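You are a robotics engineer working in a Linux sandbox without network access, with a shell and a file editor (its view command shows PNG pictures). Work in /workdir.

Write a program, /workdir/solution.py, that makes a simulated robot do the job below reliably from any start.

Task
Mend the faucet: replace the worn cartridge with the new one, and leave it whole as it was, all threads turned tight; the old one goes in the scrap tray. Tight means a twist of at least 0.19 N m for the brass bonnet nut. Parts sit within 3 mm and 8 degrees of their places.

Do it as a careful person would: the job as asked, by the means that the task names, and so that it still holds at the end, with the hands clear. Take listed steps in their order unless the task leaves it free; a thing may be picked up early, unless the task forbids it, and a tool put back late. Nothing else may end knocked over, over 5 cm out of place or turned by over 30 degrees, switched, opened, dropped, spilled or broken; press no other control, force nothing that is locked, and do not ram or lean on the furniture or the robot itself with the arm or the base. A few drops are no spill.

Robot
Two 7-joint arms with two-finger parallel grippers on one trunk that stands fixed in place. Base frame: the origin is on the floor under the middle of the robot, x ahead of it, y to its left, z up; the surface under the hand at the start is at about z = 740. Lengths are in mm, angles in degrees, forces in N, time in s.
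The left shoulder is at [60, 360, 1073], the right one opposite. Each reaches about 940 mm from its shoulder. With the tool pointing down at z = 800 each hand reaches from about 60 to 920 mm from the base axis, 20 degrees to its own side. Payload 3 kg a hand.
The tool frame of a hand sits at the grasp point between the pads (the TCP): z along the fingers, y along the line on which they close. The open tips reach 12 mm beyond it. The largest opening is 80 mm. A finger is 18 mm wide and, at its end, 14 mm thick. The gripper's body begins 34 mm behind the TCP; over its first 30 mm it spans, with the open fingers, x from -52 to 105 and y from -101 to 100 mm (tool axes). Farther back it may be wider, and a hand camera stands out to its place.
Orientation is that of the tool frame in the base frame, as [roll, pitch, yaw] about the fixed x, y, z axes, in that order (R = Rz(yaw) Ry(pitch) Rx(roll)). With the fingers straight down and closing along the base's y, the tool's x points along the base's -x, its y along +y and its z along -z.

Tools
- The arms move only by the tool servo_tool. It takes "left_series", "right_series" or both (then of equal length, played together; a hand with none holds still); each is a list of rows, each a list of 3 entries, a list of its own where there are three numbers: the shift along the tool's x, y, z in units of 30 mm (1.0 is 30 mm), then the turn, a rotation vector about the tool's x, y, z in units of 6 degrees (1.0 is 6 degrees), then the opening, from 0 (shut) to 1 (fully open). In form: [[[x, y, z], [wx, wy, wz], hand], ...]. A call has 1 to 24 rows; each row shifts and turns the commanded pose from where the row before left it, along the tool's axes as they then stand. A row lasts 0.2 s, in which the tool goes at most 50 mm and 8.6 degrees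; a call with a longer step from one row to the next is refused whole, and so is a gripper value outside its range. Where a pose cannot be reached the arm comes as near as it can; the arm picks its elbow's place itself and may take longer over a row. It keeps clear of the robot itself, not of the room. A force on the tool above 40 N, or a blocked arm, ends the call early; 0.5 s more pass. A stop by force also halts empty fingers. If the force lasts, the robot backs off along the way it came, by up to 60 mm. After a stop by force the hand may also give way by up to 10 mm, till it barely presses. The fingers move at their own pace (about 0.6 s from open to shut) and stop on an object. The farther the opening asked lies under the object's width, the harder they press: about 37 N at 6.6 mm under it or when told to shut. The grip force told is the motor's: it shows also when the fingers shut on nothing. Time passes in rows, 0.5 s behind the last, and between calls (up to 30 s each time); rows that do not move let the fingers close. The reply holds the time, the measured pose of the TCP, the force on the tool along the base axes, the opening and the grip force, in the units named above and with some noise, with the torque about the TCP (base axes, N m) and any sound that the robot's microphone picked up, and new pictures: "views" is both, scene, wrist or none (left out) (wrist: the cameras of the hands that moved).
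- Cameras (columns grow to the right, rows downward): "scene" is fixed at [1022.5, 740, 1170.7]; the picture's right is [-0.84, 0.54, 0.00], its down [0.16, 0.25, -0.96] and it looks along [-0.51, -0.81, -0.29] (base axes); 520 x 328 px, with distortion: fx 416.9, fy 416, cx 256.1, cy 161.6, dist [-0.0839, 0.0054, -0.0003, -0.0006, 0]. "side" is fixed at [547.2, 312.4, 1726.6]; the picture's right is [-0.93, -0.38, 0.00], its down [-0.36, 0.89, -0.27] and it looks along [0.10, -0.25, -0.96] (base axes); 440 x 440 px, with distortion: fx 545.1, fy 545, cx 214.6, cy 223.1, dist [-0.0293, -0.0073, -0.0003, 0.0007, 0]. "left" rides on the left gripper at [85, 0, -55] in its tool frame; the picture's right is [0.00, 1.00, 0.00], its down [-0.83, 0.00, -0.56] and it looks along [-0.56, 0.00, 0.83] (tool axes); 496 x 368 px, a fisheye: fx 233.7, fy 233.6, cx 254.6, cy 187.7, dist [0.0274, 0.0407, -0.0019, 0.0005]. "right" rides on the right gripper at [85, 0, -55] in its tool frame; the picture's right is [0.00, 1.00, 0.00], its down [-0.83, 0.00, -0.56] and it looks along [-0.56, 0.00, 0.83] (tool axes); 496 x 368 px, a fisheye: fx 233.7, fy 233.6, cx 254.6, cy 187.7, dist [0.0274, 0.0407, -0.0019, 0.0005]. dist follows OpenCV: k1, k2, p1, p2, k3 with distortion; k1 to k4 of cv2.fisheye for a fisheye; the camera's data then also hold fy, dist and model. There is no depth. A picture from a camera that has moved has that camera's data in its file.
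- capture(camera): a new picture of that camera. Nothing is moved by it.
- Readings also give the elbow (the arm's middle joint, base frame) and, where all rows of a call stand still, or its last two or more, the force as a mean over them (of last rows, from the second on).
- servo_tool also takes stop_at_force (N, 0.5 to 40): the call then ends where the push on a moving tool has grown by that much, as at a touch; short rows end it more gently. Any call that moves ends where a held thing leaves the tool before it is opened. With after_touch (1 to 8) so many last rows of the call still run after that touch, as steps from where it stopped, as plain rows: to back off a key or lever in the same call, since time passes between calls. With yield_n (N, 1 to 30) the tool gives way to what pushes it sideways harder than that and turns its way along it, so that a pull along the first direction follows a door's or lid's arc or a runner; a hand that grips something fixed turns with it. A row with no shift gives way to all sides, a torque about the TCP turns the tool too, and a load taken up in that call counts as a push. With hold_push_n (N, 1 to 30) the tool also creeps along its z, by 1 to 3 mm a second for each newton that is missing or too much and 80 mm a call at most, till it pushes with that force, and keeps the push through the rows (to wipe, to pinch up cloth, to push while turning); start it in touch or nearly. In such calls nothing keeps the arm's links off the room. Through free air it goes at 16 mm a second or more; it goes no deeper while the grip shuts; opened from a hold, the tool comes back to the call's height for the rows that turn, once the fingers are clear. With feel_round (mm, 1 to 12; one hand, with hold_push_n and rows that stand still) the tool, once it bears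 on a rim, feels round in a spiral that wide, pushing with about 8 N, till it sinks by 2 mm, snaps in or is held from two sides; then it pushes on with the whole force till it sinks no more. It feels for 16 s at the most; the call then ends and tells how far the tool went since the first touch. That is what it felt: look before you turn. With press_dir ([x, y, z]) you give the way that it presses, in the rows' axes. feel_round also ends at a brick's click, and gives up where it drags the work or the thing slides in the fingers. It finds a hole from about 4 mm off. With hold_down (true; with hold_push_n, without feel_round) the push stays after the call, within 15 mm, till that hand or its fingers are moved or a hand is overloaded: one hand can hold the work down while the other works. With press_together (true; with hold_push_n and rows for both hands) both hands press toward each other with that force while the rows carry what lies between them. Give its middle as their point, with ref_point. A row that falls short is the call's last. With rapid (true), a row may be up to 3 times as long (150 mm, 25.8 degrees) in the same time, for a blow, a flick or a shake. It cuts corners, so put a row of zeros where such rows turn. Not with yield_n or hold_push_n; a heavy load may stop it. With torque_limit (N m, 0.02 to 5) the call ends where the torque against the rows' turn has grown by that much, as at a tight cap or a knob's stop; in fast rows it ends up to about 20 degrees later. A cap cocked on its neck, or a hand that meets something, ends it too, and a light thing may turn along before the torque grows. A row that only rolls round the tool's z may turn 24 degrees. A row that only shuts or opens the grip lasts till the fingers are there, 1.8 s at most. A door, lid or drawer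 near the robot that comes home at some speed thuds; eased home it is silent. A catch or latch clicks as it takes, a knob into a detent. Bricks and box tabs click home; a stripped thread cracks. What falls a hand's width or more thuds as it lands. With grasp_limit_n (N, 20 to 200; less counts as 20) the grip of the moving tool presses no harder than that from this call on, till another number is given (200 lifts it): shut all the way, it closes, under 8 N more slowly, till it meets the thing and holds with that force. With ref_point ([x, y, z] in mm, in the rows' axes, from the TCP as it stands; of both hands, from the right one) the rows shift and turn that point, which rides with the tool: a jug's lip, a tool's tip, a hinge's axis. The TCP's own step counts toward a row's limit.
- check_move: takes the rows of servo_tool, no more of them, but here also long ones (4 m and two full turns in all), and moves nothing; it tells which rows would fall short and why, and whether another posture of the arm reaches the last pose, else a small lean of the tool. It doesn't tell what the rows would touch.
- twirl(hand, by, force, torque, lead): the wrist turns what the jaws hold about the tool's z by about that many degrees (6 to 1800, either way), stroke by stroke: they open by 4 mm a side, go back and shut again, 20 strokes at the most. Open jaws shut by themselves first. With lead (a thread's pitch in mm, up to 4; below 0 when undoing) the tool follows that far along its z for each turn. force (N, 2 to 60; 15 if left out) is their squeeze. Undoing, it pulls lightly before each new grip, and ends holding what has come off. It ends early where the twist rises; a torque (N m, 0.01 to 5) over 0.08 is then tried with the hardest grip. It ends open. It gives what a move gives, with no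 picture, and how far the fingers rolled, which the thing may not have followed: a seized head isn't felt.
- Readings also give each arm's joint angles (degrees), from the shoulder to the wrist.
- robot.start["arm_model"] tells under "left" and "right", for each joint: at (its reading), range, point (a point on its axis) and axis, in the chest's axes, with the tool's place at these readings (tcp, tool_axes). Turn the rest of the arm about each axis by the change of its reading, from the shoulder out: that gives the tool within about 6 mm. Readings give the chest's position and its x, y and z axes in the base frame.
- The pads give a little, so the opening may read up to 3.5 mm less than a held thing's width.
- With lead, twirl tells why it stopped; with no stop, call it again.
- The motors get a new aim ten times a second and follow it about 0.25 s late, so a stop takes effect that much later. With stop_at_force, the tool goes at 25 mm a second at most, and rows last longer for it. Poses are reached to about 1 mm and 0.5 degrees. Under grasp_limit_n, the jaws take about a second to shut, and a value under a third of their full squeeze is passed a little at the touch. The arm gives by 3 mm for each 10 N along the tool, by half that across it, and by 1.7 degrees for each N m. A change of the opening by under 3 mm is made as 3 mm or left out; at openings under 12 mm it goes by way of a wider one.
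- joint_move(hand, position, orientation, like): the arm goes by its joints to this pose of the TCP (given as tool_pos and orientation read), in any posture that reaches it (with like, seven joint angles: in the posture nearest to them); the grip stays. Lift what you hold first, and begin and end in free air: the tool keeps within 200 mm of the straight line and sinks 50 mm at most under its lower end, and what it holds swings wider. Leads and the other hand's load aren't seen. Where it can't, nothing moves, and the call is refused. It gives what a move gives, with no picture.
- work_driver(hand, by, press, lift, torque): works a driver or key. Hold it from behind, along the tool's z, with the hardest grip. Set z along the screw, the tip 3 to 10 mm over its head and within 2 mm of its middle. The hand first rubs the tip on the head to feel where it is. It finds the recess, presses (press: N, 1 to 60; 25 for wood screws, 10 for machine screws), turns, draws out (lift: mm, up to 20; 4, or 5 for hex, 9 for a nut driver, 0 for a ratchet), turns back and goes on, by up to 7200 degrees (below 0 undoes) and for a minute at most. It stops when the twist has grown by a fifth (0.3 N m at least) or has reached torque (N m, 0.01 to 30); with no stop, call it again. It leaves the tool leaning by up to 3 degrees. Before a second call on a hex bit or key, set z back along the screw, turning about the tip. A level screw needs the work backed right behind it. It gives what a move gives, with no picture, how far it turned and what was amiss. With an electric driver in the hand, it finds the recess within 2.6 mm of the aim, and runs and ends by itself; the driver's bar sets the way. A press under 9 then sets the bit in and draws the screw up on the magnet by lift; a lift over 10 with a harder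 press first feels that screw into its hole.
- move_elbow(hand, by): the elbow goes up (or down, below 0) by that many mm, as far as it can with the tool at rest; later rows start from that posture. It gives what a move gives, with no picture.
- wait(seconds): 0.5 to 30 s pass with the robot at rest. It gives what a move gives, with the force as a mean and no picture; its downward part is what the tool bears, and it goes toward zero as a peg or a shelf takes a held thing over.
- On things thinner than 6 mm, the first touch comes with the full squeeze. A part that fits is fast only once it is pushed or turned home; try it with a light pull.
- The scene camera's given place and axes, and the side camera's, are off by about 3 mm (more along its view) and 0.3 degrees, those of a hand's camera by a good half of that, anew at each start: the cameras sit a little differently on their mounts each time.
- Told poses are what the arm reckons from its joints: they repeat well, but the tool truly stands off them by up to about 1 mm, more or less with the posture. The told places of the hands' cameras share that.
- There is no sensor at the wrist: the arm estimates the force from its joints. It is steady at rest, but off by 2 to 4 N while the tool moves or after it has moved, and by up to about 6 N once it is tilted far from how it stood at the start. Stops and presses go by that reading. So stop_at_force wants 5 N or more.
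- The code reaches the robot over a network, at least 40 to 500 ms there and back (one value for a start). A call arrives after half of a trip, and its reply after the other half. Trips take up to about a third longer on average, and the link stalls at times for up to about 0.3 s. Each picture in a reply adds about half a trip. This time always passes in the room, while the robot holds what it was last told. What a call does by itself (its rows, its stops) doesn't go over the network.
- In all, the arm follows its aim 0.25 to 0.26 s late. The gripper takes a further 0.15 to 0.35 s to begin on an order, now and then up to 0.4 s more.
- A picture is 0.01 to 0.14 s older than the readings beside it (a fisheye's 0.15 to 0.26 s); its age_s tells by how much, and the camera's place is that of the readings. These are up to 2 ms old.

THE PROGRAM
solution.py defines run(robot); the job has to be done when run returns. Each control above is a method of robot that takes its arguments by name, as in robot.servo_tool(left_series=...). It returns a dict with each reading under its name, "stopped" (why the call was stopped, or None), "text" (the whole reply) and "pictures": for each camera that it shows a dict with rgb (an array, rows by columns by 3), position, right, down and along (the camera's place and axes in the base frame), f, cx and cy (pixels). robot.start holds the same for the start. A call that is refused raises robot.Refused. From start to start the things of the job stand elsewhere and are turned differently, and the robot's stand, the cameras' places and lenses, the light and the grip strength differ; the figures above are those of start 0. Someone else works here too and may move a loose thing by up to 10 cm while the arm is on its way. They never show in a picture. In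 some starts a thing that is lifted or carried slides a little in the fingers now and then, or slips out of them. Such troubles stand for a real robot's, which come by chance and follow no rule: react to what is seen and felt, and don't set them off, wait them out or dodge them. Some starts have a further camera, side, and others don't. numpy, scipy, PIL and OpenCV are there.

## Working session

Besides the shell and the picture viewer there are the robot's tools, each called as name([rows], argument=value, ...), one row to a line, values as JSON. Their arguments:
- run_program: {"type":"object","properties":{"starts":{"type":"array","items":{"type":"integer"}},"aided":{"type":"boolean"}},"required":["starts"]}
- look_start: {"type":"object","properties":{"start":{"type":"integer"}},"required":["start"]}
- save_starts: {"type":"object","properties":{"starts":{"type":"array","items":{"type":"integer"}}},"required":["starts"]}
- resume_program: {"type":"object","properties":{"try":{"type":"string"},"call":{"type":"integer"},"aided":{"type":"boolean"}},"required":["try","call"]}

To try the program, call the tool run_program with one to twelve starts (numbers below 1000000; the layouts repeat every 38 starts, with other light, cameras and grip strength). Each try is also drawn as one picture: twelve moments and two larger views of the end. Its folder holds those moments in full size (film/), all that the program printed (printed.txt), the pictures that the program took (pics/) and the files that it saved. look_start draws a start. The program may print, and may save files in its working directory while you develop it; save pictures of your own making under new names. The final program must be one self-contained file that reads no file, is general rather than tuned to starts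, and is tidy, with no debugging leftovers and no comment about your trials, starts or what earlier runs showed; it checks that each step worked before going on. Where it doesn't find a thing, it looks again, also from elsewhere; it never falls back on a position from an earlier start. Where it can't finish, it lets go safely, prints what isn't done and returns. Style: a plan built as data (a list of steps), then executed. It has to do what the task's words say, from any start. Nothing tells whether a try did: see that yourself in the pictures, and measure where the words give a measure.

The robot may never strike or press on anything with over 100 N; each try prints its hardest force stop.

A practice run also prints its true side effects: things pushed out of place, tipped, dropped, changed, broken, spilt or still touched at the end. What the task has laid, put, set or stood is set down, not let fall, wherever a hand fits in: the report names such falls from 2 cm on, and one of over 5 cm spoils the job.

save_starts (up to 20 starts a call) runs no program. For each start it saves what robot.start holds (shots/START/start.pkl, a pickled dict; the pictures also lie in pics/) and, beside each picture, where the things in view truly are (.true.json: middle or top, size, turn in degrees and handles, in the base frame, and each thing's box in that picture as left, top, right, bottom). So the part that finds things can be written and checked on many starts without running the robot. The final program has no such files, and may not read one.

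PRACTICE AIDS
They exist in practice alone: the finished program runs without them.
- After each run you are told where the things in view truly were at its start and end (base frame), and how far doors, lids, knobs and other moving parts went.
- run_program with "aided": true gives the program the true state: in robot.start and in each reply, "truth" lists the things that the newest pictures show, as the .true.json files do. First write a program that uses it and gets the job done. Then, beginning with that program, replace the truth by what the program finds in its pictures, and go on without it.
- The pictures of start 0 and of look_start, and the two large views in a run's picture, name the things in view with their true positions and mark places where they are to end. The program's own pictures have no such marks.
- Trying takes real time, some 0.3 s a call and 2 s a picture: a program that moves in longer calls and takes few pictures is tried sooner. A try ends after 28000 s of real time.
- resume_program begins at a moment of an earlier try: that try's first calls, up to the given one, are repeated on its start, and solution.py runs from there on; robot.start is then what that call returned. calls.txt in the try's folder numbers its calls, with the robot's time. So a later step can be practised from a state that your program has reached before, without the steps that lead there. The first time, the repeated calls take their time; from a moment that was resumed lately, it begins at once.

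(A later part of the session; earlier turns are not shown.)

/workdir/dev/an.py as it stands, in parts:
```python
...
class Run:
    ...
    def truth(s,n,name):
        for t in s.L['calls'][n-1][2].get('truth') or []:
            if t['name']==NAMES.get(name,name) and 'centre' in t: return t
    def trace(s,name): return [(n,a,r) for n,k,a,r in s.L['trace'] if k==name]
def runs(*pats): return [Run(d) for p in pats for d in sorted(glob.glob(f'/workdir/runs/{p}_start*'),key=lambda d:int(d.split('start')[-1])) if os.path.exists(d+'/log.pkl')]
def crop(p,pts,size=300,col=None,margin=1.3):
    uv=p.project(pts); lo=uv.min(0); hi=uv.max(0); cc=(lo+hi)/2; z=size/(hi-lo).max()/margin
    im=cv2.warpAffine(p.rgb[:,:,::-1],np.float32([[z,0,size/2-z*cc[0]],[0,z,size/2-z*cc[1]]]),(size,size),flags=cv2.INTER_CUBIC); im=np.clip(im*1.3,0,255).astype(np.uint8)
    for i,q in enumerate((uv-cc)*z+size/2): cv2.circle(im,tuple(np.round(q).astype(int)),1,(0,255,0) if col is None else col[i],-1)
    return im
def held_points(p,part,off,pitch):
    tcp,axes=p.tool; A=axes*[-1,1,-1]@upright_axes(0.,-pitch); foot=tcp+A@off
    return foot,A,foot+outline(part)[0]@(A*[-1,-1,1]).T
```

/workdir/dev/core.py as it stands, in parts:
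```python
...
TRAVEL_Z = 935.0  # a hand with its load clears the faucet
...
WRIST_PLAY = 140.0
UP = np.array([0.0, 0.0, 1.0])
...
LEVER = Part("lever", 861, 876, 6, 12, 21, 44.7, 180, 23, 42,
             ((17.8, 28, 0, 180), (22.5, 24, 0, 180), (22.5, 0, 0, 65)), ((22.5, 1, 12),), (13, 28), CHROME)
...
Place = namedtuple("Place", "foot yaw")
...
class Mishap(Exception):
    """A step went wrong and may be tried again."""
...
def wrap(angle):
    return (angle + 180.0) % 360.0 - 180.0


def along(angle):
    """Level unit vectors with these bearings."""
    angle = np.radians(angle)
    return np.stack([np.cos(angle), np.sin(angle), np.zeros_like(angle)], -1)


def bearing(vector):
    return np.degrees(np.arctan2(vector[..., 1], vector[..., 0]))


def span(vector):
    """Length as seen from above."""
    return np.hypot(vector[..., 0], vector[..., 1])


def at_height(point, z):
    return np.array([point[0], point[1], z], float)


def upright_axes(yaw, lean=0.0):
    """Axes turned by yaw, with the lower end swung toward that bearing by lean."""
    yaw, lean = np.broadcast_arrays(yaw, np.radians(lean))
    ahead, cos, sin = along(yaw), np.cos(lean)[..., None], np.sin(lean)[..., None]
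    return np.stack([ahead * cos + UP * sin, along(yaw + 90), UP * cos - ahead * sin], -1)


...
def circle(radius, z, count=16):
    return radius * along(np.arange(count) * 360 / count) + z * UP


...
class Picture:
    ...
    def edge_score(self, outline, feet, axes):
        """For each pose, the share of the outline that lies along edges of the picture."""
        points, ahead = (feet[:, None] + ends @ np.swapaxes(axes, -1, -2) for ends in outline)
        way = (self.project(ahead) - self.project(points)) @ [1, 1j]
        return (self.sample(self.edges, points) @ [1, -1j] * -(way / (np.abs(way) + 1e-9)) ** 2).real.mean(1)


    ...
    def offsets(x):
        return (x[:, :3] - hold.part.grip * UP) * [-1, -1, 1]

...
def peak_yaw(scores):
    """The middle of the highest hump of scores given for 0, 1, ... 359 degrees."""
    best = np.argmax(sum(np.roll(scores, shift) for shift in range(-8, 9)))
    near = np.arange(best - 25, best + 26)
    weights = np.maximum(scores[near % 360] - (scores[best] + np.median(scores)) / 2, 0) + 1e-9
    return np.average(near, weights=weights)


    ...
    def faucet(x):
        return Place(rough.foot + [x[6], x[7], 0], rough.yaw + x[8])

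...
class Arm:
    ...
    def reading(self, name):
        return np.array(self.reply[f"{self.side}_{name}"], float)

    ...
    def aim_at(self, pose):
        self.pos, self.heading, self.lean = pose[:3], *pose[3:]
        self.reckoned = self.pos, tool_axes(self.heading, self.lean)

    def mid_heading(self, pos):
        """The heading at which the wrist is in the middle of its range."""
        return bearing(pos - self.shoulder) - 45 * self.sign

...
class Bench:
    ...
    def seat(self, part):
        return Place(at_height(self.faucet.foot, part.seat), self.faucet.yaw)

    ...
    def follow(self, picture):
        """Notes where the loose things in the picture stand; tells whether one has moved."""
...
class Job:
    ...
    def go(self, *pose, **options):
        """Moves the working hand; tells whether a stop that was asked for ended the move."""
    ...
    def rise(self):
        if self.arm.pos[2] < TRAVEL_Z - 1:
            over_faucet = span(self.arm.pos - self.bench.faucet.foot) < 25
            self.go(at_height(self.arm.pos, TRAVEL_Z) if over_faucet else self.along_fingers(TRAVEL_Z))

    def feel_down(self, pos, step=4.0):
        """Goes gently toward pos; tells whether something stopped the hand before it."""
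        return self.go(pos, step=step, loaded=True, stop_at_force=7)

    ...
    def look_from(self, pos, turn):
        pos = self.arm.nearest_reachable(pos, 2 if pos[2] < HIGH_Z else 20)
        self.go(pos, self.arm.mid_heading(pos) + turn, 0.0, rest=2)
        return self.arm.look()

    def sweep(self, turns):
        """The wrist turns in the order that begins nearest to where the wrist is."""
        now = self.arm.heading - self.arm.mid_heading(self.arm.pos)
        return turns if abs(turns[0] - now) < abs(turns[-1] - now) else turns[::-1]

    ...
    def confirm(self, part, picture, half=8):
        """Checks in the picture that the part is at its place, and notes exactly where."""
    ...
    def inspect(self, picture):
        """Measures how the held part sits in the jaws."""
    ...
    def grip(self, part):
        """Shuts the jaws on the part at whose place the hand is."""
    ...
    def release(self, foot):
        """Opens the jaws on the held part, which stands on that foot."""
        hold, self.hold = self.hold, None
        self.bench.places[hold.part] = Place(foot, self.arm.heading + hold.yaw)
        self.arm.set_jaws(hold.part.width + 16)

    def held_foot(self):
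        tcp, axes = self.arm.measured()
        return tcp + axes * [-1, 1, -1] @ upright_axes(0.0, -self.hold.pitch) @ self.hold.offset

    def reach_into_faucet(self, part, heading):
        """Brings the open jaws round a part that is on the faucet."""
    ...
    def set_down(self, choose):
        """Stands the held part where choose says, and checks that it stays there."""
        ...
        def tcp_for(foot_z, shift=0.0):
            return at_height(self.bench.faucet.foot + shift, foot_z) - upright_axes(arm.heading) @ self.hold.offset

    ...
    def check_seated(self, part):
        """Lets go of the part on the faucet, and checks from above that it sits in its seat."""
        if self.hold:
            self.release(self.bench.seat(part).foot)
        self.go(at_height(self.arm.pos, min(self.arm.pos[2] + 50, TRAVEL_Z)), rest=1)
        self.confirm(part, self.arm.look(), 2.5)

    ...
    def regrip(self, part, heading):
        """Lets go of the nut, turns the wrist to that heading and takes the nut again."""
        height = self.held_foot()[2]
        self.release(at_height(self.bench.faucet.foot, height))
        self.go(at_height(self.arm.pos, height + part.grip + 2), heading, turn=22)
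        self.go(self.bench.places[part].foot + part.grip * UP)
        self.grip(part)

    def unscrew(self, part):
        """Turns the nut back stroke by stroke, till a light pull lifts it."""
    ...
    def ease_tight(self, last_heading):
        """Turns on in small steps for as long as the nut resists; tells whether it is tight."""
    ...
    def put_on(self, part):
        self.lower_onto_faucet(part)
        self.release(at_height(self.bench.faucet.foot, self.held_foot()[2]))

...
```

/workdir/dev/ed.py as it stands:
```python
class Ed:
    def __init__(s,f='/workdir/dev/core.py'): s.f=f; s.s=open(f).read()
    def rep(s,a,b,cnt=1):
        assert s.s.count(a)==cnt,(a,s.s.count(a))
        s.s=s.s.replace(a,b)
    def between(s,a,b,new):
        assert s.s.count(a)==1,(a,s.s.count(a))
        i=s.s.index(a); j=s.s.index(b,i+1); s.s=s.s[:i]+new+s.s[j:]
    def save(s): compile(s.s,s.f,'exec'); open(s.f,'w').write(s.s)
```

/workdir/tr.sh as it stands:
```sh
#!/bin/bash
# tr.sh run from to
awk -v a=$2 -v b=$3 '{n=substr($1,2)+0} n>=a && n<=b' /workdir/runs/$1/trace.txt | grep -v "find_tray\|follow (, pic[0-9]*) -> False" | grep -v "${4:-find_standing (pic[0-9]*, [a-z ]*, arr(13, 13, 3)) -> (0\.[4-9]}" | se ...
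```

```bash
cd /workdir; python - <<'E'
import sys; sys.path.insert(0,'dev')
from ed import Ed
e=Ed()
e.rep('''    def set_jaws(self, opening):''','''    def feel_round(self, push, width):
        """Presses straight down and feels round for a hole."""
        self.reply = self.robot.servo_tool(**{f"{self.side}_series": [[[0, 0, 0], [0, 0, 0], self.opening / 80]] * 2},
                                           hold_push_n=push, feel_round=width, press_dir=(-UP @ self.reckoned[1]).tolist())
        self.aim_at(np.array([*self.reading("tool_pos"), self.heading, self.lean]))

    def set_jaws(self, opening):''')
e.between('''        for shift in [*np.zeros((2, 3)), *circle(0.8, 0, 6), *circle(1.6, 0, 8)]:''','''    def check_seated''','''        for shift in [*np.zeros((2, 3)), *circle(0.8, 0, 6), *circle(1.6, 0, 8)]:
            self.go(tcp_for(part.entry + 3, shift))
            self.feel_down(tcp_for(part.seat - 6, shift), step=2.5)
            if self.held_foot()[2] > part.seat + part.slack:
                arm.feel_round(8, 3)
                self.go(rest=2, loaded=True)
            if self.held_foot()[2] < part.seat + part.slack:
                return
            self.go(arm.pos + 4 * UP)
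        raise Mishap(f"the {part.name} does not go onto the faucet")

''')
e.save()
E
cat > solution.py <<'E'
import sys; sys.path.insert(0,'/workdir/dev')
import wrap
def run(robot): wrap.run(robot,resume=('029_start10',167),steps=9)
E
```

```text
(no output)
```

resume_program(try="029_start10", call=167, aided=true)

```text
start 10: the program ran to its end; ended at 326 s after 21 calls; force stops 0; side effects: none; picture: runs/030_start10/film.png
truly, at the start (base frame, mm): new cartridge middle [544.0, -137.0, 777.0], turned 86.0 degrees; faucet lever middle [679.0, -70.0, 879.0], turned -135.0 degrees; chrome dome middle [654.0, -95.0, 834.0], turned -135.0 degrees; scrap tray top [790.0, 29.0, 744.0], turned -103.0 degrees
truly, at the end (base frame, mm): new cartridge middle [656.0, -97.0, 839.0], turned -135.0 degrees; limit ring middle [654.0, -95.0, 844.0], turned -135.0 degrees; faucet lever middle [570.0, 49.0, 760.0], turned -135.0 degrees; brass bonnet nut middle [678.0, 72.0, 761.0], turned -55.0 degrees; chrome dome middle [474.0, -60.0, 764.0], turned -135.0 degrees; worn cartridge middle [784.0, 58.0, 781.0], turned -150.0 degrees; scrap tray top [790.0, 29.0, 744.0], turned -103.0 degrees; scrap tray middle [790.0, 29.0, 752.0], turned -103.0 degrees; blue liner tile middle [876.0, 119.0, 748.0], turned -45.0 degrees; faucet leaflet middle [977.0, -213.0, 873.0], turned -129.0 degrees; blue liner tile middle [781.0, 215.0, 748.0], turned -45.0 degrees; long white tile middle [930.0, 155.0, 745.0], turned -45.0 degrees; patterned tile middle [856.0, 229.0, 745.0], turned 45.0 degrees
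[188] The faucet is mended.
```

```bash
cd /workdir; ./tr.sh 030_start10 178 200 | cut -c1-250; grep -i "feel_round" runs/030_start10/trace.txt
```

```text
[178]    mv21 t309.7 [654.1, -96.6, 935.3] [180.0, 7.9, -135.9] F[-0.5, -0.2, -1.5] Tz0.0 g32.5   
[179] find_held (pic179, Hold(ring,[ -0.   -0.  -14.5],p8.0,y0.0), [654.1 -96.6 935.3]) -> (0.57, [  0.04  -0.15 -17.11], 6.65) 0.6s
[179] Hold(ring,[  0.04  -0.15 -17.11],p6.6,y0.0)
[180]    mv1 t311.2 [653.8, -97.0, 935.0] [-179.9, 6.7, -135.5] F[1.0, -0.3, -1.7] Tz-0.01 g32.5   
[181]    mv16 t314.9 [653.3, -97.1, 871.8] [-179.9, 6.7, -135.4] F[-0.2, 0.2, -1.8] Tz0.15 g32.5 {'saf': 7}  
[182]    mv1 t315.7 [653.2, -97.1, 870.8] [-179.9, 6.7, -135.4] F[-0.2, -0.2, -1.1] Tz0.22 g32.5   
[183]    mv8 t317.2 [653.6, -97.4, 867.9] [-179.9, 6.7, -135.4] F[0.3, -0.5, -1.5] Tz0.24 g32.5 {'saf': 7} STOP row 4 : force 
[184]    mv2 t322.7 [655.9, -94.2, 855.4] [-179.9, 6.7, -135.4] F[1.2, -0.4, 1.8] Tz0.03 g32.5 {'hold_push_n': 8, 'feel_round': 3, 'press_dir': [0.11572925604954588, 0.0, 0.9932807957945319]} STOP row
[185]    mv3 t323.9 [656.0, -94.2, 855.4] [-179.9, 6.7, -135.4] F[1.5, -0.4, 0.6] Tz0.05 g32.5   
[185] > check_seated (, ring)
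[185] > release (, [653.78 -96.45 840.  ])
[186]    mv1 t325.1 [656.0, -94.3, 855.4] [-179.9, 6.7, -135.4] F[1.7, -0.5, 0.4] Tz0.03 g48.7   
[187]    mv3 t326.2 [655.6, -94.0, 905.4] [-179.9, 6.7, -135.4] F[0.5, 0.9, -1.0] Tz-0.15 g48.7   
[188] find_standing (pic188, ring) -> (0.51, [653.73 -96.18 840.  ])
[188] PRINT The faucet is mended.
[184]    mv2 t322.7 [655.9, -94.2, 855.4] [-179.9, 6.7, -135.4] F[1.2, -0.4, 1.8] Tz0.03 g32.5 {'hold_push_n': 8, 'feel_round': 3, 'press_dir': [0.11572925604954588, 0.0, 0.9932807957945319]} STOP stopped in row 2 (left hand): it sank and bears again, or is held from two sides; the commanded pose is now the measured one ['the left tool went since the first touch: [1.7, 3.1, -12.5]']
```

```bash
cd /workdir; ./tr.sh 030_start10 168 178 xxx| cut -c1-150; cat > t25.py <<'E'
from dev.an import *
r=Run('030_start10')
ims=[]
p=r.pic(179)
print(r.L['mount'][179][1], r.truth(179,'ring'), p.tool[0])
for off,pitch in (([0.04,-0.15,-17.11],6.65),([-2.5,-0.15,-15.4],6.65)):
    foot,A,pts=held_points(p,RING,np.array(off),pitch); print(foot)
    ims.append(crop(p,pts,500))
r2=Run('029_start10')
p=r2.pic(115); print(r2.truth(115,'ring'),p.tool[0]); foot,A,pts=held_points(p,RING,np.array([-2.69,-0.04,-15.93]),0.52); print(foot); ims.append(crop(p,pts,500))
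p=r2.pic(119); print(r2.truth(119,'ring'),p.tool[0]); foot,A,pts=held_points(p,RING,np.array([-0.03,-0.07,-19.34]),-2.42); print(foot); ims.append(crop(p,pts,500))
cv2.imwrite('view/a.png',np.vstack([np.hstack(ims[:2]),np.hstack(ims[2:])]))
E
python t25.py
```

```text
[168]    mv1 t287.7 [655.1, -96.0, 934.8] [179.8, 0.3, -135.4] F[-1.2, -1.5, -2.6] Tz-0.05 g56.1   
[168] best_pose (, ring, 15) -> ([ 581.19 -241.15  755.83], -105.48, 8.00)
[169]    mv22 t292.7 [587.9, -216.4, 934.8] [179.8, 8.2, 74.6] F[0.4, -1.2, 0.2] Tz-0.07 g56.1   
[170] find_standing (pic170, ring) -> (0.80, [ 582.31 -240.13  740.  ])
[171]    mv3 t294.3 [584.6, -228.7, 847.5] [179.8, 8.2, 74.7] F[0.6, -0.1, 1.0] Tz-0.1 g56.1   
[172]    mv19 t298.6 [581.9, -238.4, 775.4] [179.8, 7.7, 74.2] F[-0.1, -0.9, -1.0] Tz-0.05 g56.1 {'saf': 7}  
[173] find_standing (pic173, ring) -> (0.67, [ 581.71 -242.72  740.  ])
[174]    mv1 t299.7 [582.6, -240.1, 775.6] [179.8, 7.7, 74.2] F[0.6, -0.5, -1.1] Tz-0.14 g56.1   
[175]    mv5 t301.3 [581.3, -242.6, 755.9] [-179.8, 8.0, 74.7] F[0.1, -2.9, 0.1] Tz0.17 g56.1 {'saf': 7}  
[175] > grip (, ring)
[176]    mv1 t303.1 [581.3, -242.6, 755.9] [-179.8, 8.0, 74.7] F[0.0, -2.7, -0.1] Tz0.14 g32.5   
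[177]    mv6 t304.9 [589.0, -217.7, 934.1] [-179.7, 8.0, 74.8] F[1.4, 0.6, -0.8] Tz-0.03 g32.5   
[178]    mv21 t309.7 [654.1, -96.6, 935.3] [180.0, 7.9, -135.9] F[-0.5, -0.2, -1.5] Tz0.0 g32.5   
[ 1.76 -0.25  0.18  0.22 -0.    0.02] {'name': 'limit ring', 'centre': [653.0, -98.0, 924.0], 'size': [33.0, 33.0, 9.0], 'yaw': -136.0, 'tilt': 0, 'foot_top_z': [920.0, 929.0]} [654.1 -96.6 935.3]
[654.5  -96.42 918.19]
[652.65 -98.21 919.85]
{'name': 'limit ring', 'centre': [702.0, 192.0, 921.0], 'size': [33.0, 33.0, 9.0], 'yaw': -135.0, 'tilt': 0, 'foot_top_z': [917.0, 926.0]} [702.5 191.4 935.4]
[701.71 194.15 919.5 ]
{'name': 'limit ring', 'centre': [575.0, -233.0, 920.0], 'size': [33.0, 33.0, 9.0], 'yaw': 75.0, 'tilt': 2, 'foot_top_z': [914.0, 925.0]} [ 574.  -233.2  934. ]
[ 574.11 -233.22  914.66]
```

View /workdir/view/a.png

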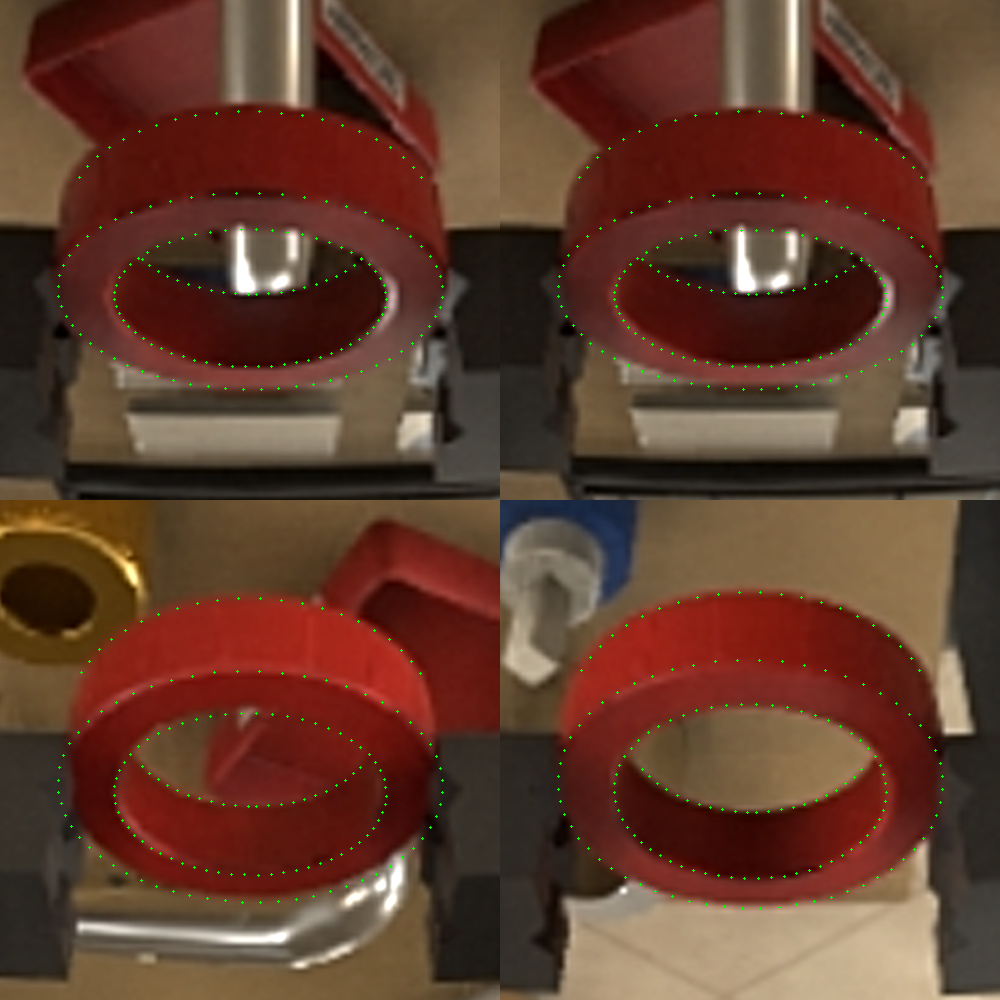

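```bash
cd /workdir; cat > t26.py <<'E'
from dev.an import *
import collections
S=collections.defaultdict(list); H=collections.defaultdict(list)
MID={'lever':None,'dome':24,'nut':21,'ring':4.4,'new cartridge':37,'worn cartridge':37}
for r in runs(*sys.argv[1:]):
    for n,a,res in r.trace('find_standing'):
        pn,part=a[0],a[1]
        if res[1] is None or res[0]<0.33 or part.name=='lever': continue
        t=r.truth(pn,part.name)
        if not t or t.get('tilt',0)>3 or span(np.array(t['centre'])-res[1])>8: continue
        side,mount,(tcp,ax)=r.L['mount'][pn]
        c=np.array(t['centre'])
        if 'cartr' in part.name: c=c-1.7*along(t['yaw']+90.)
        h=bearing(ax[:,1])-90; e=(res[1]-c)@upright_axes(h)
        if span(tcp-c)>40: continue
        hz=tcp[2]-res[1][2]
        S[part.name,'close' if hz<part.height+45 else 'mid' if hz<part.height+100 else 'top'].append((r.start,e[0],e[1],res[0]))
    for n,a,res in r.trace('find_held'):
        pn,hold=a; part=hold.part
        if part.name=='lever': continue
        t=r.truth(pn,part.name)
        if not t: continue
        side,mount,(tcp,ax)=r.L['mount'][pn]; A=ax*[-1,1,-1]@upright_axes(0.,-res[2]); mid=tcp+A@(res[1]+MID[part.name]*UP)
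        c=np.array(t['centre'])
        if 'cartr' in part.name: c=c-1.7*along(t['yaw']+90.)
        H[part.name].append((r.start,*((mid-c)@upright_axes(bearing(ax[:,1])-90)),res[0],res[2],t.get('tilt',0)))
for k in sorted(S): a=np.array(S[k]); print(k,len(a),'mean',a[:,1:].mean(0),'sd',a[:,1:].std(0),np.round(a[:,1],1))
for k in sorted(H): a=np.array(H[k]); print(k,len(a),'mean',a[:,1:5].mean(0),'sd',a[:,1:5].std(0)); print(np.round(a[:,[0,1,3]].T,1))
E
python t26.py 029
```

```text
('dome', 'close') 14 mean [ 0.05 -0.24  0.58] sd [0.6  0.42 0.05] [ 0.2 -0.  -0.   1.1  0.  -0.3  0.5  0.   0.5  0.2 -1.  -0.8  1.1 -0.6]
('dome', 'top') 4 mean [ 0.01 -0.55  0.55] sd [0.39 0.42 0.02] [ 0.4  0.3 -0.  -0.6]
('new cartridge', 'close') 11 mean [ 0.33 -0.15  0.72] sd [0.57 0.75 0.07] [ 0.5  0.1  1.5 -0.4  0.8  0.2  0.   0.4  0.6  0.6 -0.7]
('new cartridge', 'top') 35 mean [ 0.29 -0.15  0.72] sd [0.47 0.42 0.09] [ 0.9  1.   0.2  0.1 -0.  -0.1  0.5  0.   0.   1.   1.   0.1  0.1  0.9  0.6  0.6 -0.1 -0.  -0.2 -0.2  0.5  0.1  0.1 -0.1 -0.1  0.7  0.7 -0.2 -0.6 -0.6  1.1  1.1  0.1  0.1  0.7]
('nut', 'close') 13 mean [ 0.33 -0.38  0.66] sd [0.51 0.59 0.06] [ 0.8  1.   0.7  0.7  1.1  0.5 -0.   0.2 -0.3  0.3 -0.7 -0.2  0.3]
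('nut', 'top') 4 mean [ 0.33 -0.67  0.63] sd [0.73 0.34 0.02] [ 1.1  0.9 -0.  -0.7]
('ring', 'close') 4 mean [ 0.61 -0.04  0.78] sd [0.72 0.34 0.05] [ 1.8  0.1 -0.1  0.7]
('ring', 'mid') 9 mean [0.07 0.05 0.67] sd [0.71 0.37 0.2 ] [ 1.1 -0.  -1.2  0.1 -0.7 -0.3  0.2  0.9  0.6]
('ring', 'top') 4 mean [ 0.11 -0.14  0.84] sd [0.86 0.62 0.02] [ 1.1 -0.2 -1.1  0.7]
('worn cartridge', 'close') 5 mean [ 0.46 -0.41  0.59] sd [0.44 0.27 0.06] [ 1.2  0.2  0.6 -0.1  0.3]
dome 10 mean [ 0.12 -0.22  0.18  0.57] sd [0.68 0.63 0.72 0.06]
[[ 2.  10.  10.  13.  13.  17.  17.  19.  19.  31. ]
 [-0.5  0.3  0.9 -0.3 -0.1  0.7  0.7 -1.2  1.  -0.2]
 [ 1.8 -0.4  0.2 -0.   0.5 -0.2 -0.8 -0.1  0.9 -0.1]]
new cartridge 12 mean [-0.17 -0.17  0.61  0.64] sd [1.16 0.35 0.96 0.05]
[[ 2.   2.   2.   2.   2.  10.  13.  17.  19.  19.  19.  19. ]
 [-0.7  1.1  0.1  0.3  0.  -0.9  0.4  1.1 -2.8  0.7  0.6 -1.9]
 [ 0.9  0.7  0.9  0.3  1.5  0.4  0.4 -0.6  2.4 -1.1 -0.4  1.9]]
nut 9 mean [ 0.59 -0.11  0.62  0.71] sd [0.57 0.31 0.64 0.05]
[[ 2.  10.  10.  13.  13.  17.  17.  19.  19. ]
 [ 0.5  1.1  1.3  0.5  0.2  0.1  1.1 -0.6  1. ]
 [ 1.4  0.3  0.8  0.2  1.4  1.5 -0.1  0.1 -0.1]]
ring 13 mean [ 0.87 -0.04 -0.28  0.59] sd [1.35 0.44 1.21 0.06]
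[[ 2.  10.  10.  10.  10.  10.  10.  13.  13.  17.  17.  19.  19. ]
 [ 0.2 -2.1  1.5  0.5  2.   2.5  2.4  0.3 -1.3  2.1  0.5  0.9  1.8]
 [ 0.6  2.9 -0.2 -0.9 -1.1 -1.1 -2.4 -0.1  0.9 -0.6 -0.2 -0.8 -0.7]]
worn cartridge 5 mean [ 1.13 -0.23 -0.22  0.49] sd [0.46 0.3  0.83 0.04]
[[ 2.  10.  13.  17.  19. ]
 [ 1.   1.7  0.4  1.5  1. ]
 [ 0.8 -1.3  0.6 -1.  -0.2]]
```

```bash
cd /workdir; f(){ ./tr.sh $1 $2 $3 | sed 's/\[-\?1[78][09]\.[0-9], -\?0\.[0-9], /[/; s/\[[67][0-9.]*, -\?[0-9.]*, /[/' | cut -c1-130; echo; }; f 029_start10 330 341; f 029_start13 412 423; f 029_start17 287 297; f 029_start19 277 287; python - <<'E'
from dev.an import *
for r in runs('029'):
    side=r.L['side']; T=np.array([c[2][side+'_torque'][2] for c in r.L['calls'] if c[0]=='servo_tool' and c[2].get(side+'_finger_gap',0)>55])
    print(r.start,len(T),T.mean().round(2),T.std().round(3),[t.mean().round(2) for t in np.array_split(T,5)])
E
```

```text
[330]    mv1 t537.3 [844.4] [-137.9] F[-0.6, 3.1, 1.0] Tz0.0 g49.0   
[331]    mv1 t538.1 [844.4] [-137.9] F[-1.3, 3.7, 2.6] Tz0.0 g49.0   [(-56.0, 833.0)]
[332]    mv24 t543.2 [844.2] [154.8] F[1.6, -0.6, 0.9] Tz-0.19 g49.0 {'tl': 0.15} STOP row 13 : torque [(-123.0, 833.0)]
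[333]    mv2 t544.2 [844.2] [154.7] F[0.9, -1.2, 3.0] Tz0.23 g49.0   [(-123.0, 833.0)]
[334]    mv2 t545.1 [844.2] [153.2] F[0.0, -0.6, 2.9] Tz0.2 g49.0   [(-124.0, 833.0)]
[335]    mv2 t546.1 [844.2] [152.1] F[0.5, -3.4, 2.9] Tz0.36 g49.0   [(-125.0, 833.0)]
[336]    mv2 t547.1 [844.2] [151.1] F[1.2, -2.7, 2.9] Tz0.32 g49.0   [(-127.0, 833.0)]
[337]    mv2 t548.1 [844.2] [149.8] F[1.9, -2.6, 2.2] Tz0.34 g49.0   [(-128.0, 833.0)]
[338]    mv2 t549.0 [844.2] [148.5] F[1.7, -2.3, 2.6] Tz0.39 g49.0   [(-129.0, 833.0)]
[338] > check_seated (, nut)
[338] > release (, [653.78 -96.45 812.  ])
[339]    mv1 t550.2 [842.6] [148.0] F[0.6, -2.8, 0.7] Tz0.15 g63.9   
[340]    mv3 t551.4 [893.2] [148.0] F[1.4, -0.4, -1.0] Tz-0.04 g63.9   
[341] find_standing (pic341, nut) -> (0.58, [653.79 -96.61 812.  ])
[341] STEP push the dome back on
[341] > lower_onto_faucet (, dome)
[341] > take (, dome)

[412]    mv2 t592.4 [843.8] [-32.8] F[-1.2, 3.9, 2.5] Tz0.24 g49.1   [(-113.0, 833.0)]
[413]    mv2 t593.4 [843.8] [-34.1] F[-2.1, 1.6, 2.2] Tz0.18 g49.1   [(-114.0, 833.0)]
[414]    mv2 t594.3 [843.8] [-35.5] F[-2.3, 1.6, 2.8] Tz0.3 g49.1   [(-115.0, 833.0)]
[415]    mv2 t595.3 [843.8] [-36.3] F[-2.0, 3.3, 2.1] Tz0.26 g49.1   [(-116.0, 833.0)]
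[416]    mv2 t596.3 [843.8] [-37.7] F[-1.6, 1.6, 2.9] Tz0.33 g49.1   [(-118.0, 833.0)]
[417]    mv2 t597.2 [843.8] [-39.0] F[-1.5, 3.5, 2.5] Tz0.28 g49.1   [(-119.0, 833.0)]
[418]    mv2 t598.2 [843.8] [-40.2] F[-1.2, 3.1, 2.0] Tz0.31 g49.1   [(-120.0, 833.0)]
[419]    mv2 t599.2 [843.8] [-41.4] F[-1.5, 3.3, 1.8] Tz0.35 g49.1   [(-121.0, 833.0)]
[420]    mv2 t600.2 [843.7] [-42.5] F[-0.8, 3.2, 2.2] Tz0.4 g49.1   [(-122.0, 833.0)]
[420] > check_seated (, nut)
[420] > release (, [ 689.45 -131.19  812.  ])
[421]    mv1 t601.5 [842.9] [-43.0] F[-1.3, 0.6, 0.1] Tz0.17 g63.2   
[422]    mv3 t602.7 [892.8] [-43.0] F[0.0, 1.2, -1.1] Tz0.11 g63.2   
[423] find_standing (pic423, nut) -> (0.63, [ 689.21 -130.84  812.  ])
[423] STEP push the dome back on
[423] > lower_onto_faucet (, dome)
[423] > take (, dome)

[287]    mv2 t530.0 [844.4] [-24.8] F[1.2, -0.4, 1.9] Tz0.05 g49.0   [(-45.0, 833.0)]
[288]    mv2 t531.1 [844.4] [-26.0] F[0.8, -1.0, 3.4] Tz0.09 g49.0   [(-46.0, 833.0)]
[289]    mv24 t534.0 [844.2] [-58.2] F[1.4, 0.4, 1.0] Tz-0.23 g49.0 {'tl': 0.15} STOP row 7 : torque [(-78.0, 833.0)]
[290]    mv2 t535.1 [844.2] [-58.8] F[1.9, 2.2, 2.5] Tz0.3 g49.0   [(-79.0, 833.0)]
[291]    mv2 t536.2 [844.2] [-59.7] F[2.3, 2.7, 2.9] Tz0.42 g49.0   [(-79.0, 833.0)]
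[292]    mv2 t537.4 [844.2] [-61.1] F[1.4, 3.0, 2.6] Tz0.22 g49.0   [(-81.0, 833.0)]
[293]    mv2 t538.5 [844.2] [-62.3] F[1.5, 3.4, 3.0] Tz0.29 g49.0   [(-82.0, 833.0)]
[294]    mv2 t539.6 [844.2] [-63.5] F[1.3, 2.6, 2.0] Tz0.44 g49.0   [(-83.0, 833.0)]
[294] > check_seated (, nut)
[294] > release (, [779.58  -5.35 812.  ])
[295]    mv1 t540.8 [842.7] [-64.0] F[-0.7, 0.2, 0.2] Tz0.07 g64.0   
[296]    mv3 t542.2 [893.0] [-64.0] F[0.7, -0.4, 0.5] Tz-0.01 g64.0   
[297] find_standing (pic297, nut) -> (0.54, [779.6   -4.87 812.  ])
[297] STEP push the dome back on
[297] > lower_onto_faucet (, dome)
[297] > take (, dome)

[277]    mv2 t590.8 [846.6] [160.4] F[-0.8, 0.3, 1.9] Tz0.2 g49.2   [(-129.0, 833.0)]
[278]    mv2 t592.1 [846.6] [159.3] F[-0.3, 0.1, 1.9] Tz0.22 g49.2   [(-130.0, 833.0)]
[279]    mv2 t593.4 [846.6] [158.2] F[-1.6, 0.1, 2.0] Tz0.14 g49.2   [(-131.0, 833.0)]
[280]    mv2 t594.8 [846.6] [157.1] F[-0.4, -0.7, 1.8] Tz0.29 g49.2   [(-132.0, 833.0)]
[281]    mv2 t596.1 [846.6] [155.5] F[-0.8, -1.8, 2.1] Tz0.29 g49.2   [(-134.0, 833.0)]
[282]    mv2 t597.4 [846.6] [154.5] F[-0.5, -1.3, 2.2] Tz0.3 g49.2   [(-135.0, 833.0)]
[283]    mv2 t598.8 [846.6] [153.1] F[0.1, -0.8, 2.3] Tz0.4 g49.2   [(-136.0, 833.0)]
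[284]    mv2 t600.1 [846.6] [152.2] F[0.3, 0.2, 2.0] Tz0.42 g49.2   [(-137.0, 833.0)]
[284] > check_seated (, nut)
[284] > release (, [618.27   9.61 812.  ])
[285]    mv1 t601.7 [844.9] [151.4] F[0.2, 0.2, -0.3] Tz-0.04 g63.2   
[286]    mv3 t603.2 [895.3] [151.4] F[-0.3, 0.5, -1.3] Tz0.03 g63.2   
[287] find_standing (pic287, nut) -> (0.61, [618.66   9.78 812.  ])
[287] STEP push the dome back on
[287] > lower_onto_faucet (, dome)
[287] > take (, dome)

2 63 0.03 0.044 [np.float64(0.01), np.float64(0.02), np.float64(0.03), np.float64(0.04), np.float64(0.05)]
10 105 -0.0 0.09 [np.float64(-0.05), np.float64(-0.0), np.float64(0.01), np.float64(0.06), np.float64(-0.01)]
13 113 0.14 0.076 [np.float64(0.14), np.float64(0.12), np.float64(0.16), np.float64(0.15), np.float64(0.13)]
17 114 0.05 0.088 [np.float64(0.02), np.float64(0.02), np.float64(0.03), np.float64(0.04), np.float64(0.12)]
19 108 0.02 0.053 [np.float64(0.0), np.float64(0.01), np.float64(0.03), np.float64(0.03), np.float64(0.04)]
31 88 -0.12 0.069 [np.float64(-0.1), np.float64(-0.13), np.float64(-0.12), np.float64(-0.15), np.float64(-0.1)]
```

```bash
cd /workdir; python - <<'E'
import sys; sys.path.insert(0,'dev')
from ed import Ed
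e=Ed()
e.rep('''FREE_TWIST, TIGHT = 0.09, 0.33  # N m: what a loose nut may read, and well over what a tight one needs''',
'''# N m: what a loose nut may read, what has to show for a tight one, and what is aimed at.
FREE_TWIST, TIGHT, FULL_TWIST = 0.11, 0.26, 0.40''')
e.rep('''        self.mount = np.zeros(6)

''','''        self.mount = np.zeros(6)
        self.idle_twists = []  # what the arm reads as a twist when there is none

''')
e.rep('''        if not loaded:
''','''        if not loaded:
            self.idle_twists.append(self.reading("torque")[2])
''')
e.rep('''    def measured_pose(self):''','''    def twist(self):
        return self.reading("torque")[2] - np.median(self.idle_twists[-80:])

    def measured_pose(self):''')
e.between('''    def ease_tight(self, last_heading):''','''    def put_on(self, part):''','''    def ease_tight(self, last_heading):
        """Turns on in small steps for as long as the nut resists; tells whether it got to the full twist."""
        twists = []
        while self.arm.heading > last_heading and (len(twists) < 3 or np.mean(twists[-4:]) > FREE_TWIST):
            self.go(None, self.arm.heading - 1.5, rest=1, loaded=True)
            twists.append(self.arm.twist())
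            if sum(twists[-3:]) / 3 > FULL_TWIST or twists[-1] > 2 * FULL_TWIST:
                return True
        return False

    def tighten(self, part):
        """Screws the nut down stroke by stroke, till letting go shows that it took enough twist."""
        arm = self.arm
        middle = arm.mid_heading(self.bench.faucet.foot)
        self.reach_into_faucet(part, middle + 125)
        self.grip(part)
        for _ in range(10):
            self.go(arm.pos - 1.5 * UP, loaded=True)
            full = False
            while arm.heading > middle - 120 and not full:
                resisted = self.go(None, max(arm.heading - 130, middle - 125), turn=5.5, loaded=True, torque_limit=0.2)
                full = resisted and self.ease_tight(middle - WRIST_PLAY)
            twist, height = arm.twist(), self.held_foot()[2]
            self.release(at_height(self.bench.faucet.foot, height))
            if full and twist - arm.twist() > TIGHT:
                return self.check_seated(part)
            self.regrip(part, middle + 125)
        raise Mishap("the nut does not get tight")

''')
e.between('''    def regrip(self, part, heading):''','''    def unscrew(self, part):''','''    def regrip(self, part, heading):
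        """Turns the open jaws round the nut to that heading, and takes it again."""
        tcp = self.bench.places[part].foot + part.grip * UP
        self.go(tcp + 2 * UP, heading, turn=22)
        self.go(tcp)
        self.grip(part)

''')
e.rep('''            self.go(arm.pos - 5 * UP, loaded=True)
''','''            self.go(arm.pos - 5 * UP, loaded=True)
            self.release()
''')
e.rep('''            twist, height = arm.twist(), self.held_foot()[2]
            self.release(at_height(self.bench.faucet.foot, height))
''','''            twist = arm.twist()
            self.release()
''')
e.rep('''        self.release(at_height(self.bench.faucet.foot, self.held_foot()[2]))
''','''        self.release()
''')
e.between('''    def release(self, foot):''','''    def held_foot(self):''','''    def release(self, foot=None):
        """Opens the jaws on the held part, which stands on that foot or else on the faucet."""
        foot = at_height(self.bench.faucet.foot, self.held_foot()[2]) if foot is None else foot
        hold, self.hold = self.hold, None
        self.bench.places[hold.part] = Place(foot, self.arm.heading + hold.yaw)
        self.arm.set_jaws(hold.part.width + 16)

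''')
e.rep('''        if self.hold:
            self.release(self.bench.seat(part).foot)
''','''        if self.hold:
            self.release()
        self.bench.places[part] = Place(self.bench.seat(part).foot, self.bench.places[part].yaw)
''')
e.between('''        self.rise()
        scores = np.zeros(360)''','''    def inspect(self, picture):''','''        self.rise()
        read, places = dot_scores if part is LEVER else rib_scores, self.bench.places
        for _ in range(3):
            foot, scores = places[part].foot, 0
            for turn in self.sweep((-110, 0, 110)):
                picture = self.look_from(at_height(foot, TRAVEL_Z), turn)
                self.bench.follow(picture)
                scores = scores + read(picture, self.confirm(part, picture), np.eye(3))
            if span(places[part].foot - foot) < 10:
                break
        places[part] = places[part]._replace(yaw=peak_yaw(scores))

''')
e.between('''        for shift in [*np.zeros((2, 3)), *circle(0.8, 0, 6), *circle(1.6, 0, 8)]:''','''    def check_seated''','''        for width in (3, 5):
            self.go(tcp_for(part.entry + 3))
            self.feel_down(tcp_for(part.seat - 6), step=2.5)
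            if self.held_foot()[2] > part.seat + part.slack:
                arm.feel_round(8, width)
                self.feel_down(at_height(arm.pos, tcp_for(part.seat - 6)[2]), step=2.5)
            if self.held_foot()[2] < part.seat + part.slack:
                return
            self.go(at_height(arm.pos, tcp_for(part.entry + 6)[2]), step=5.0)
        if part.jaw_step > 15:
            self.set_down(self.bench.parking_pose)
            self.bench.places[part] = self.bench.places[part]._replace(yaw=None)
        raise Mishap(f"the {part.name} does not go onto the faucet")

''')
e.rep('''        def tcp_for(foot_z, shift=0.0):
            return at_height(self.bench.faucet.foot + shift, foot_z)''','''        def tcp_for(foot_z):
            return at_height(self.bench.faucet.foot, foot_z)''')
e.rep('''"""Lowers the held part till it rests near its seat, trying round about where it catches."""''','''"""Lowers the part till it rests near its seat, feeling round where it catches."""''')
e.rep('''        return picture.edge_score(edges, feet, part_axes)

    tries''','''        sunk = np.abs(offsets(x)[:, 2] - hold.offset[2])
        return picture.edge_score(edges, feet, part_axes) - 0.02 * np.minimum(sunk, 2)

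    tries''')
e.save()
E
cat > solution.py <<'E'
import sys; sys.path.insert(0,'/workdir/dev')
import wrap
def run(robot): wrap.run(robot)
E
```

```text
(no output)
```

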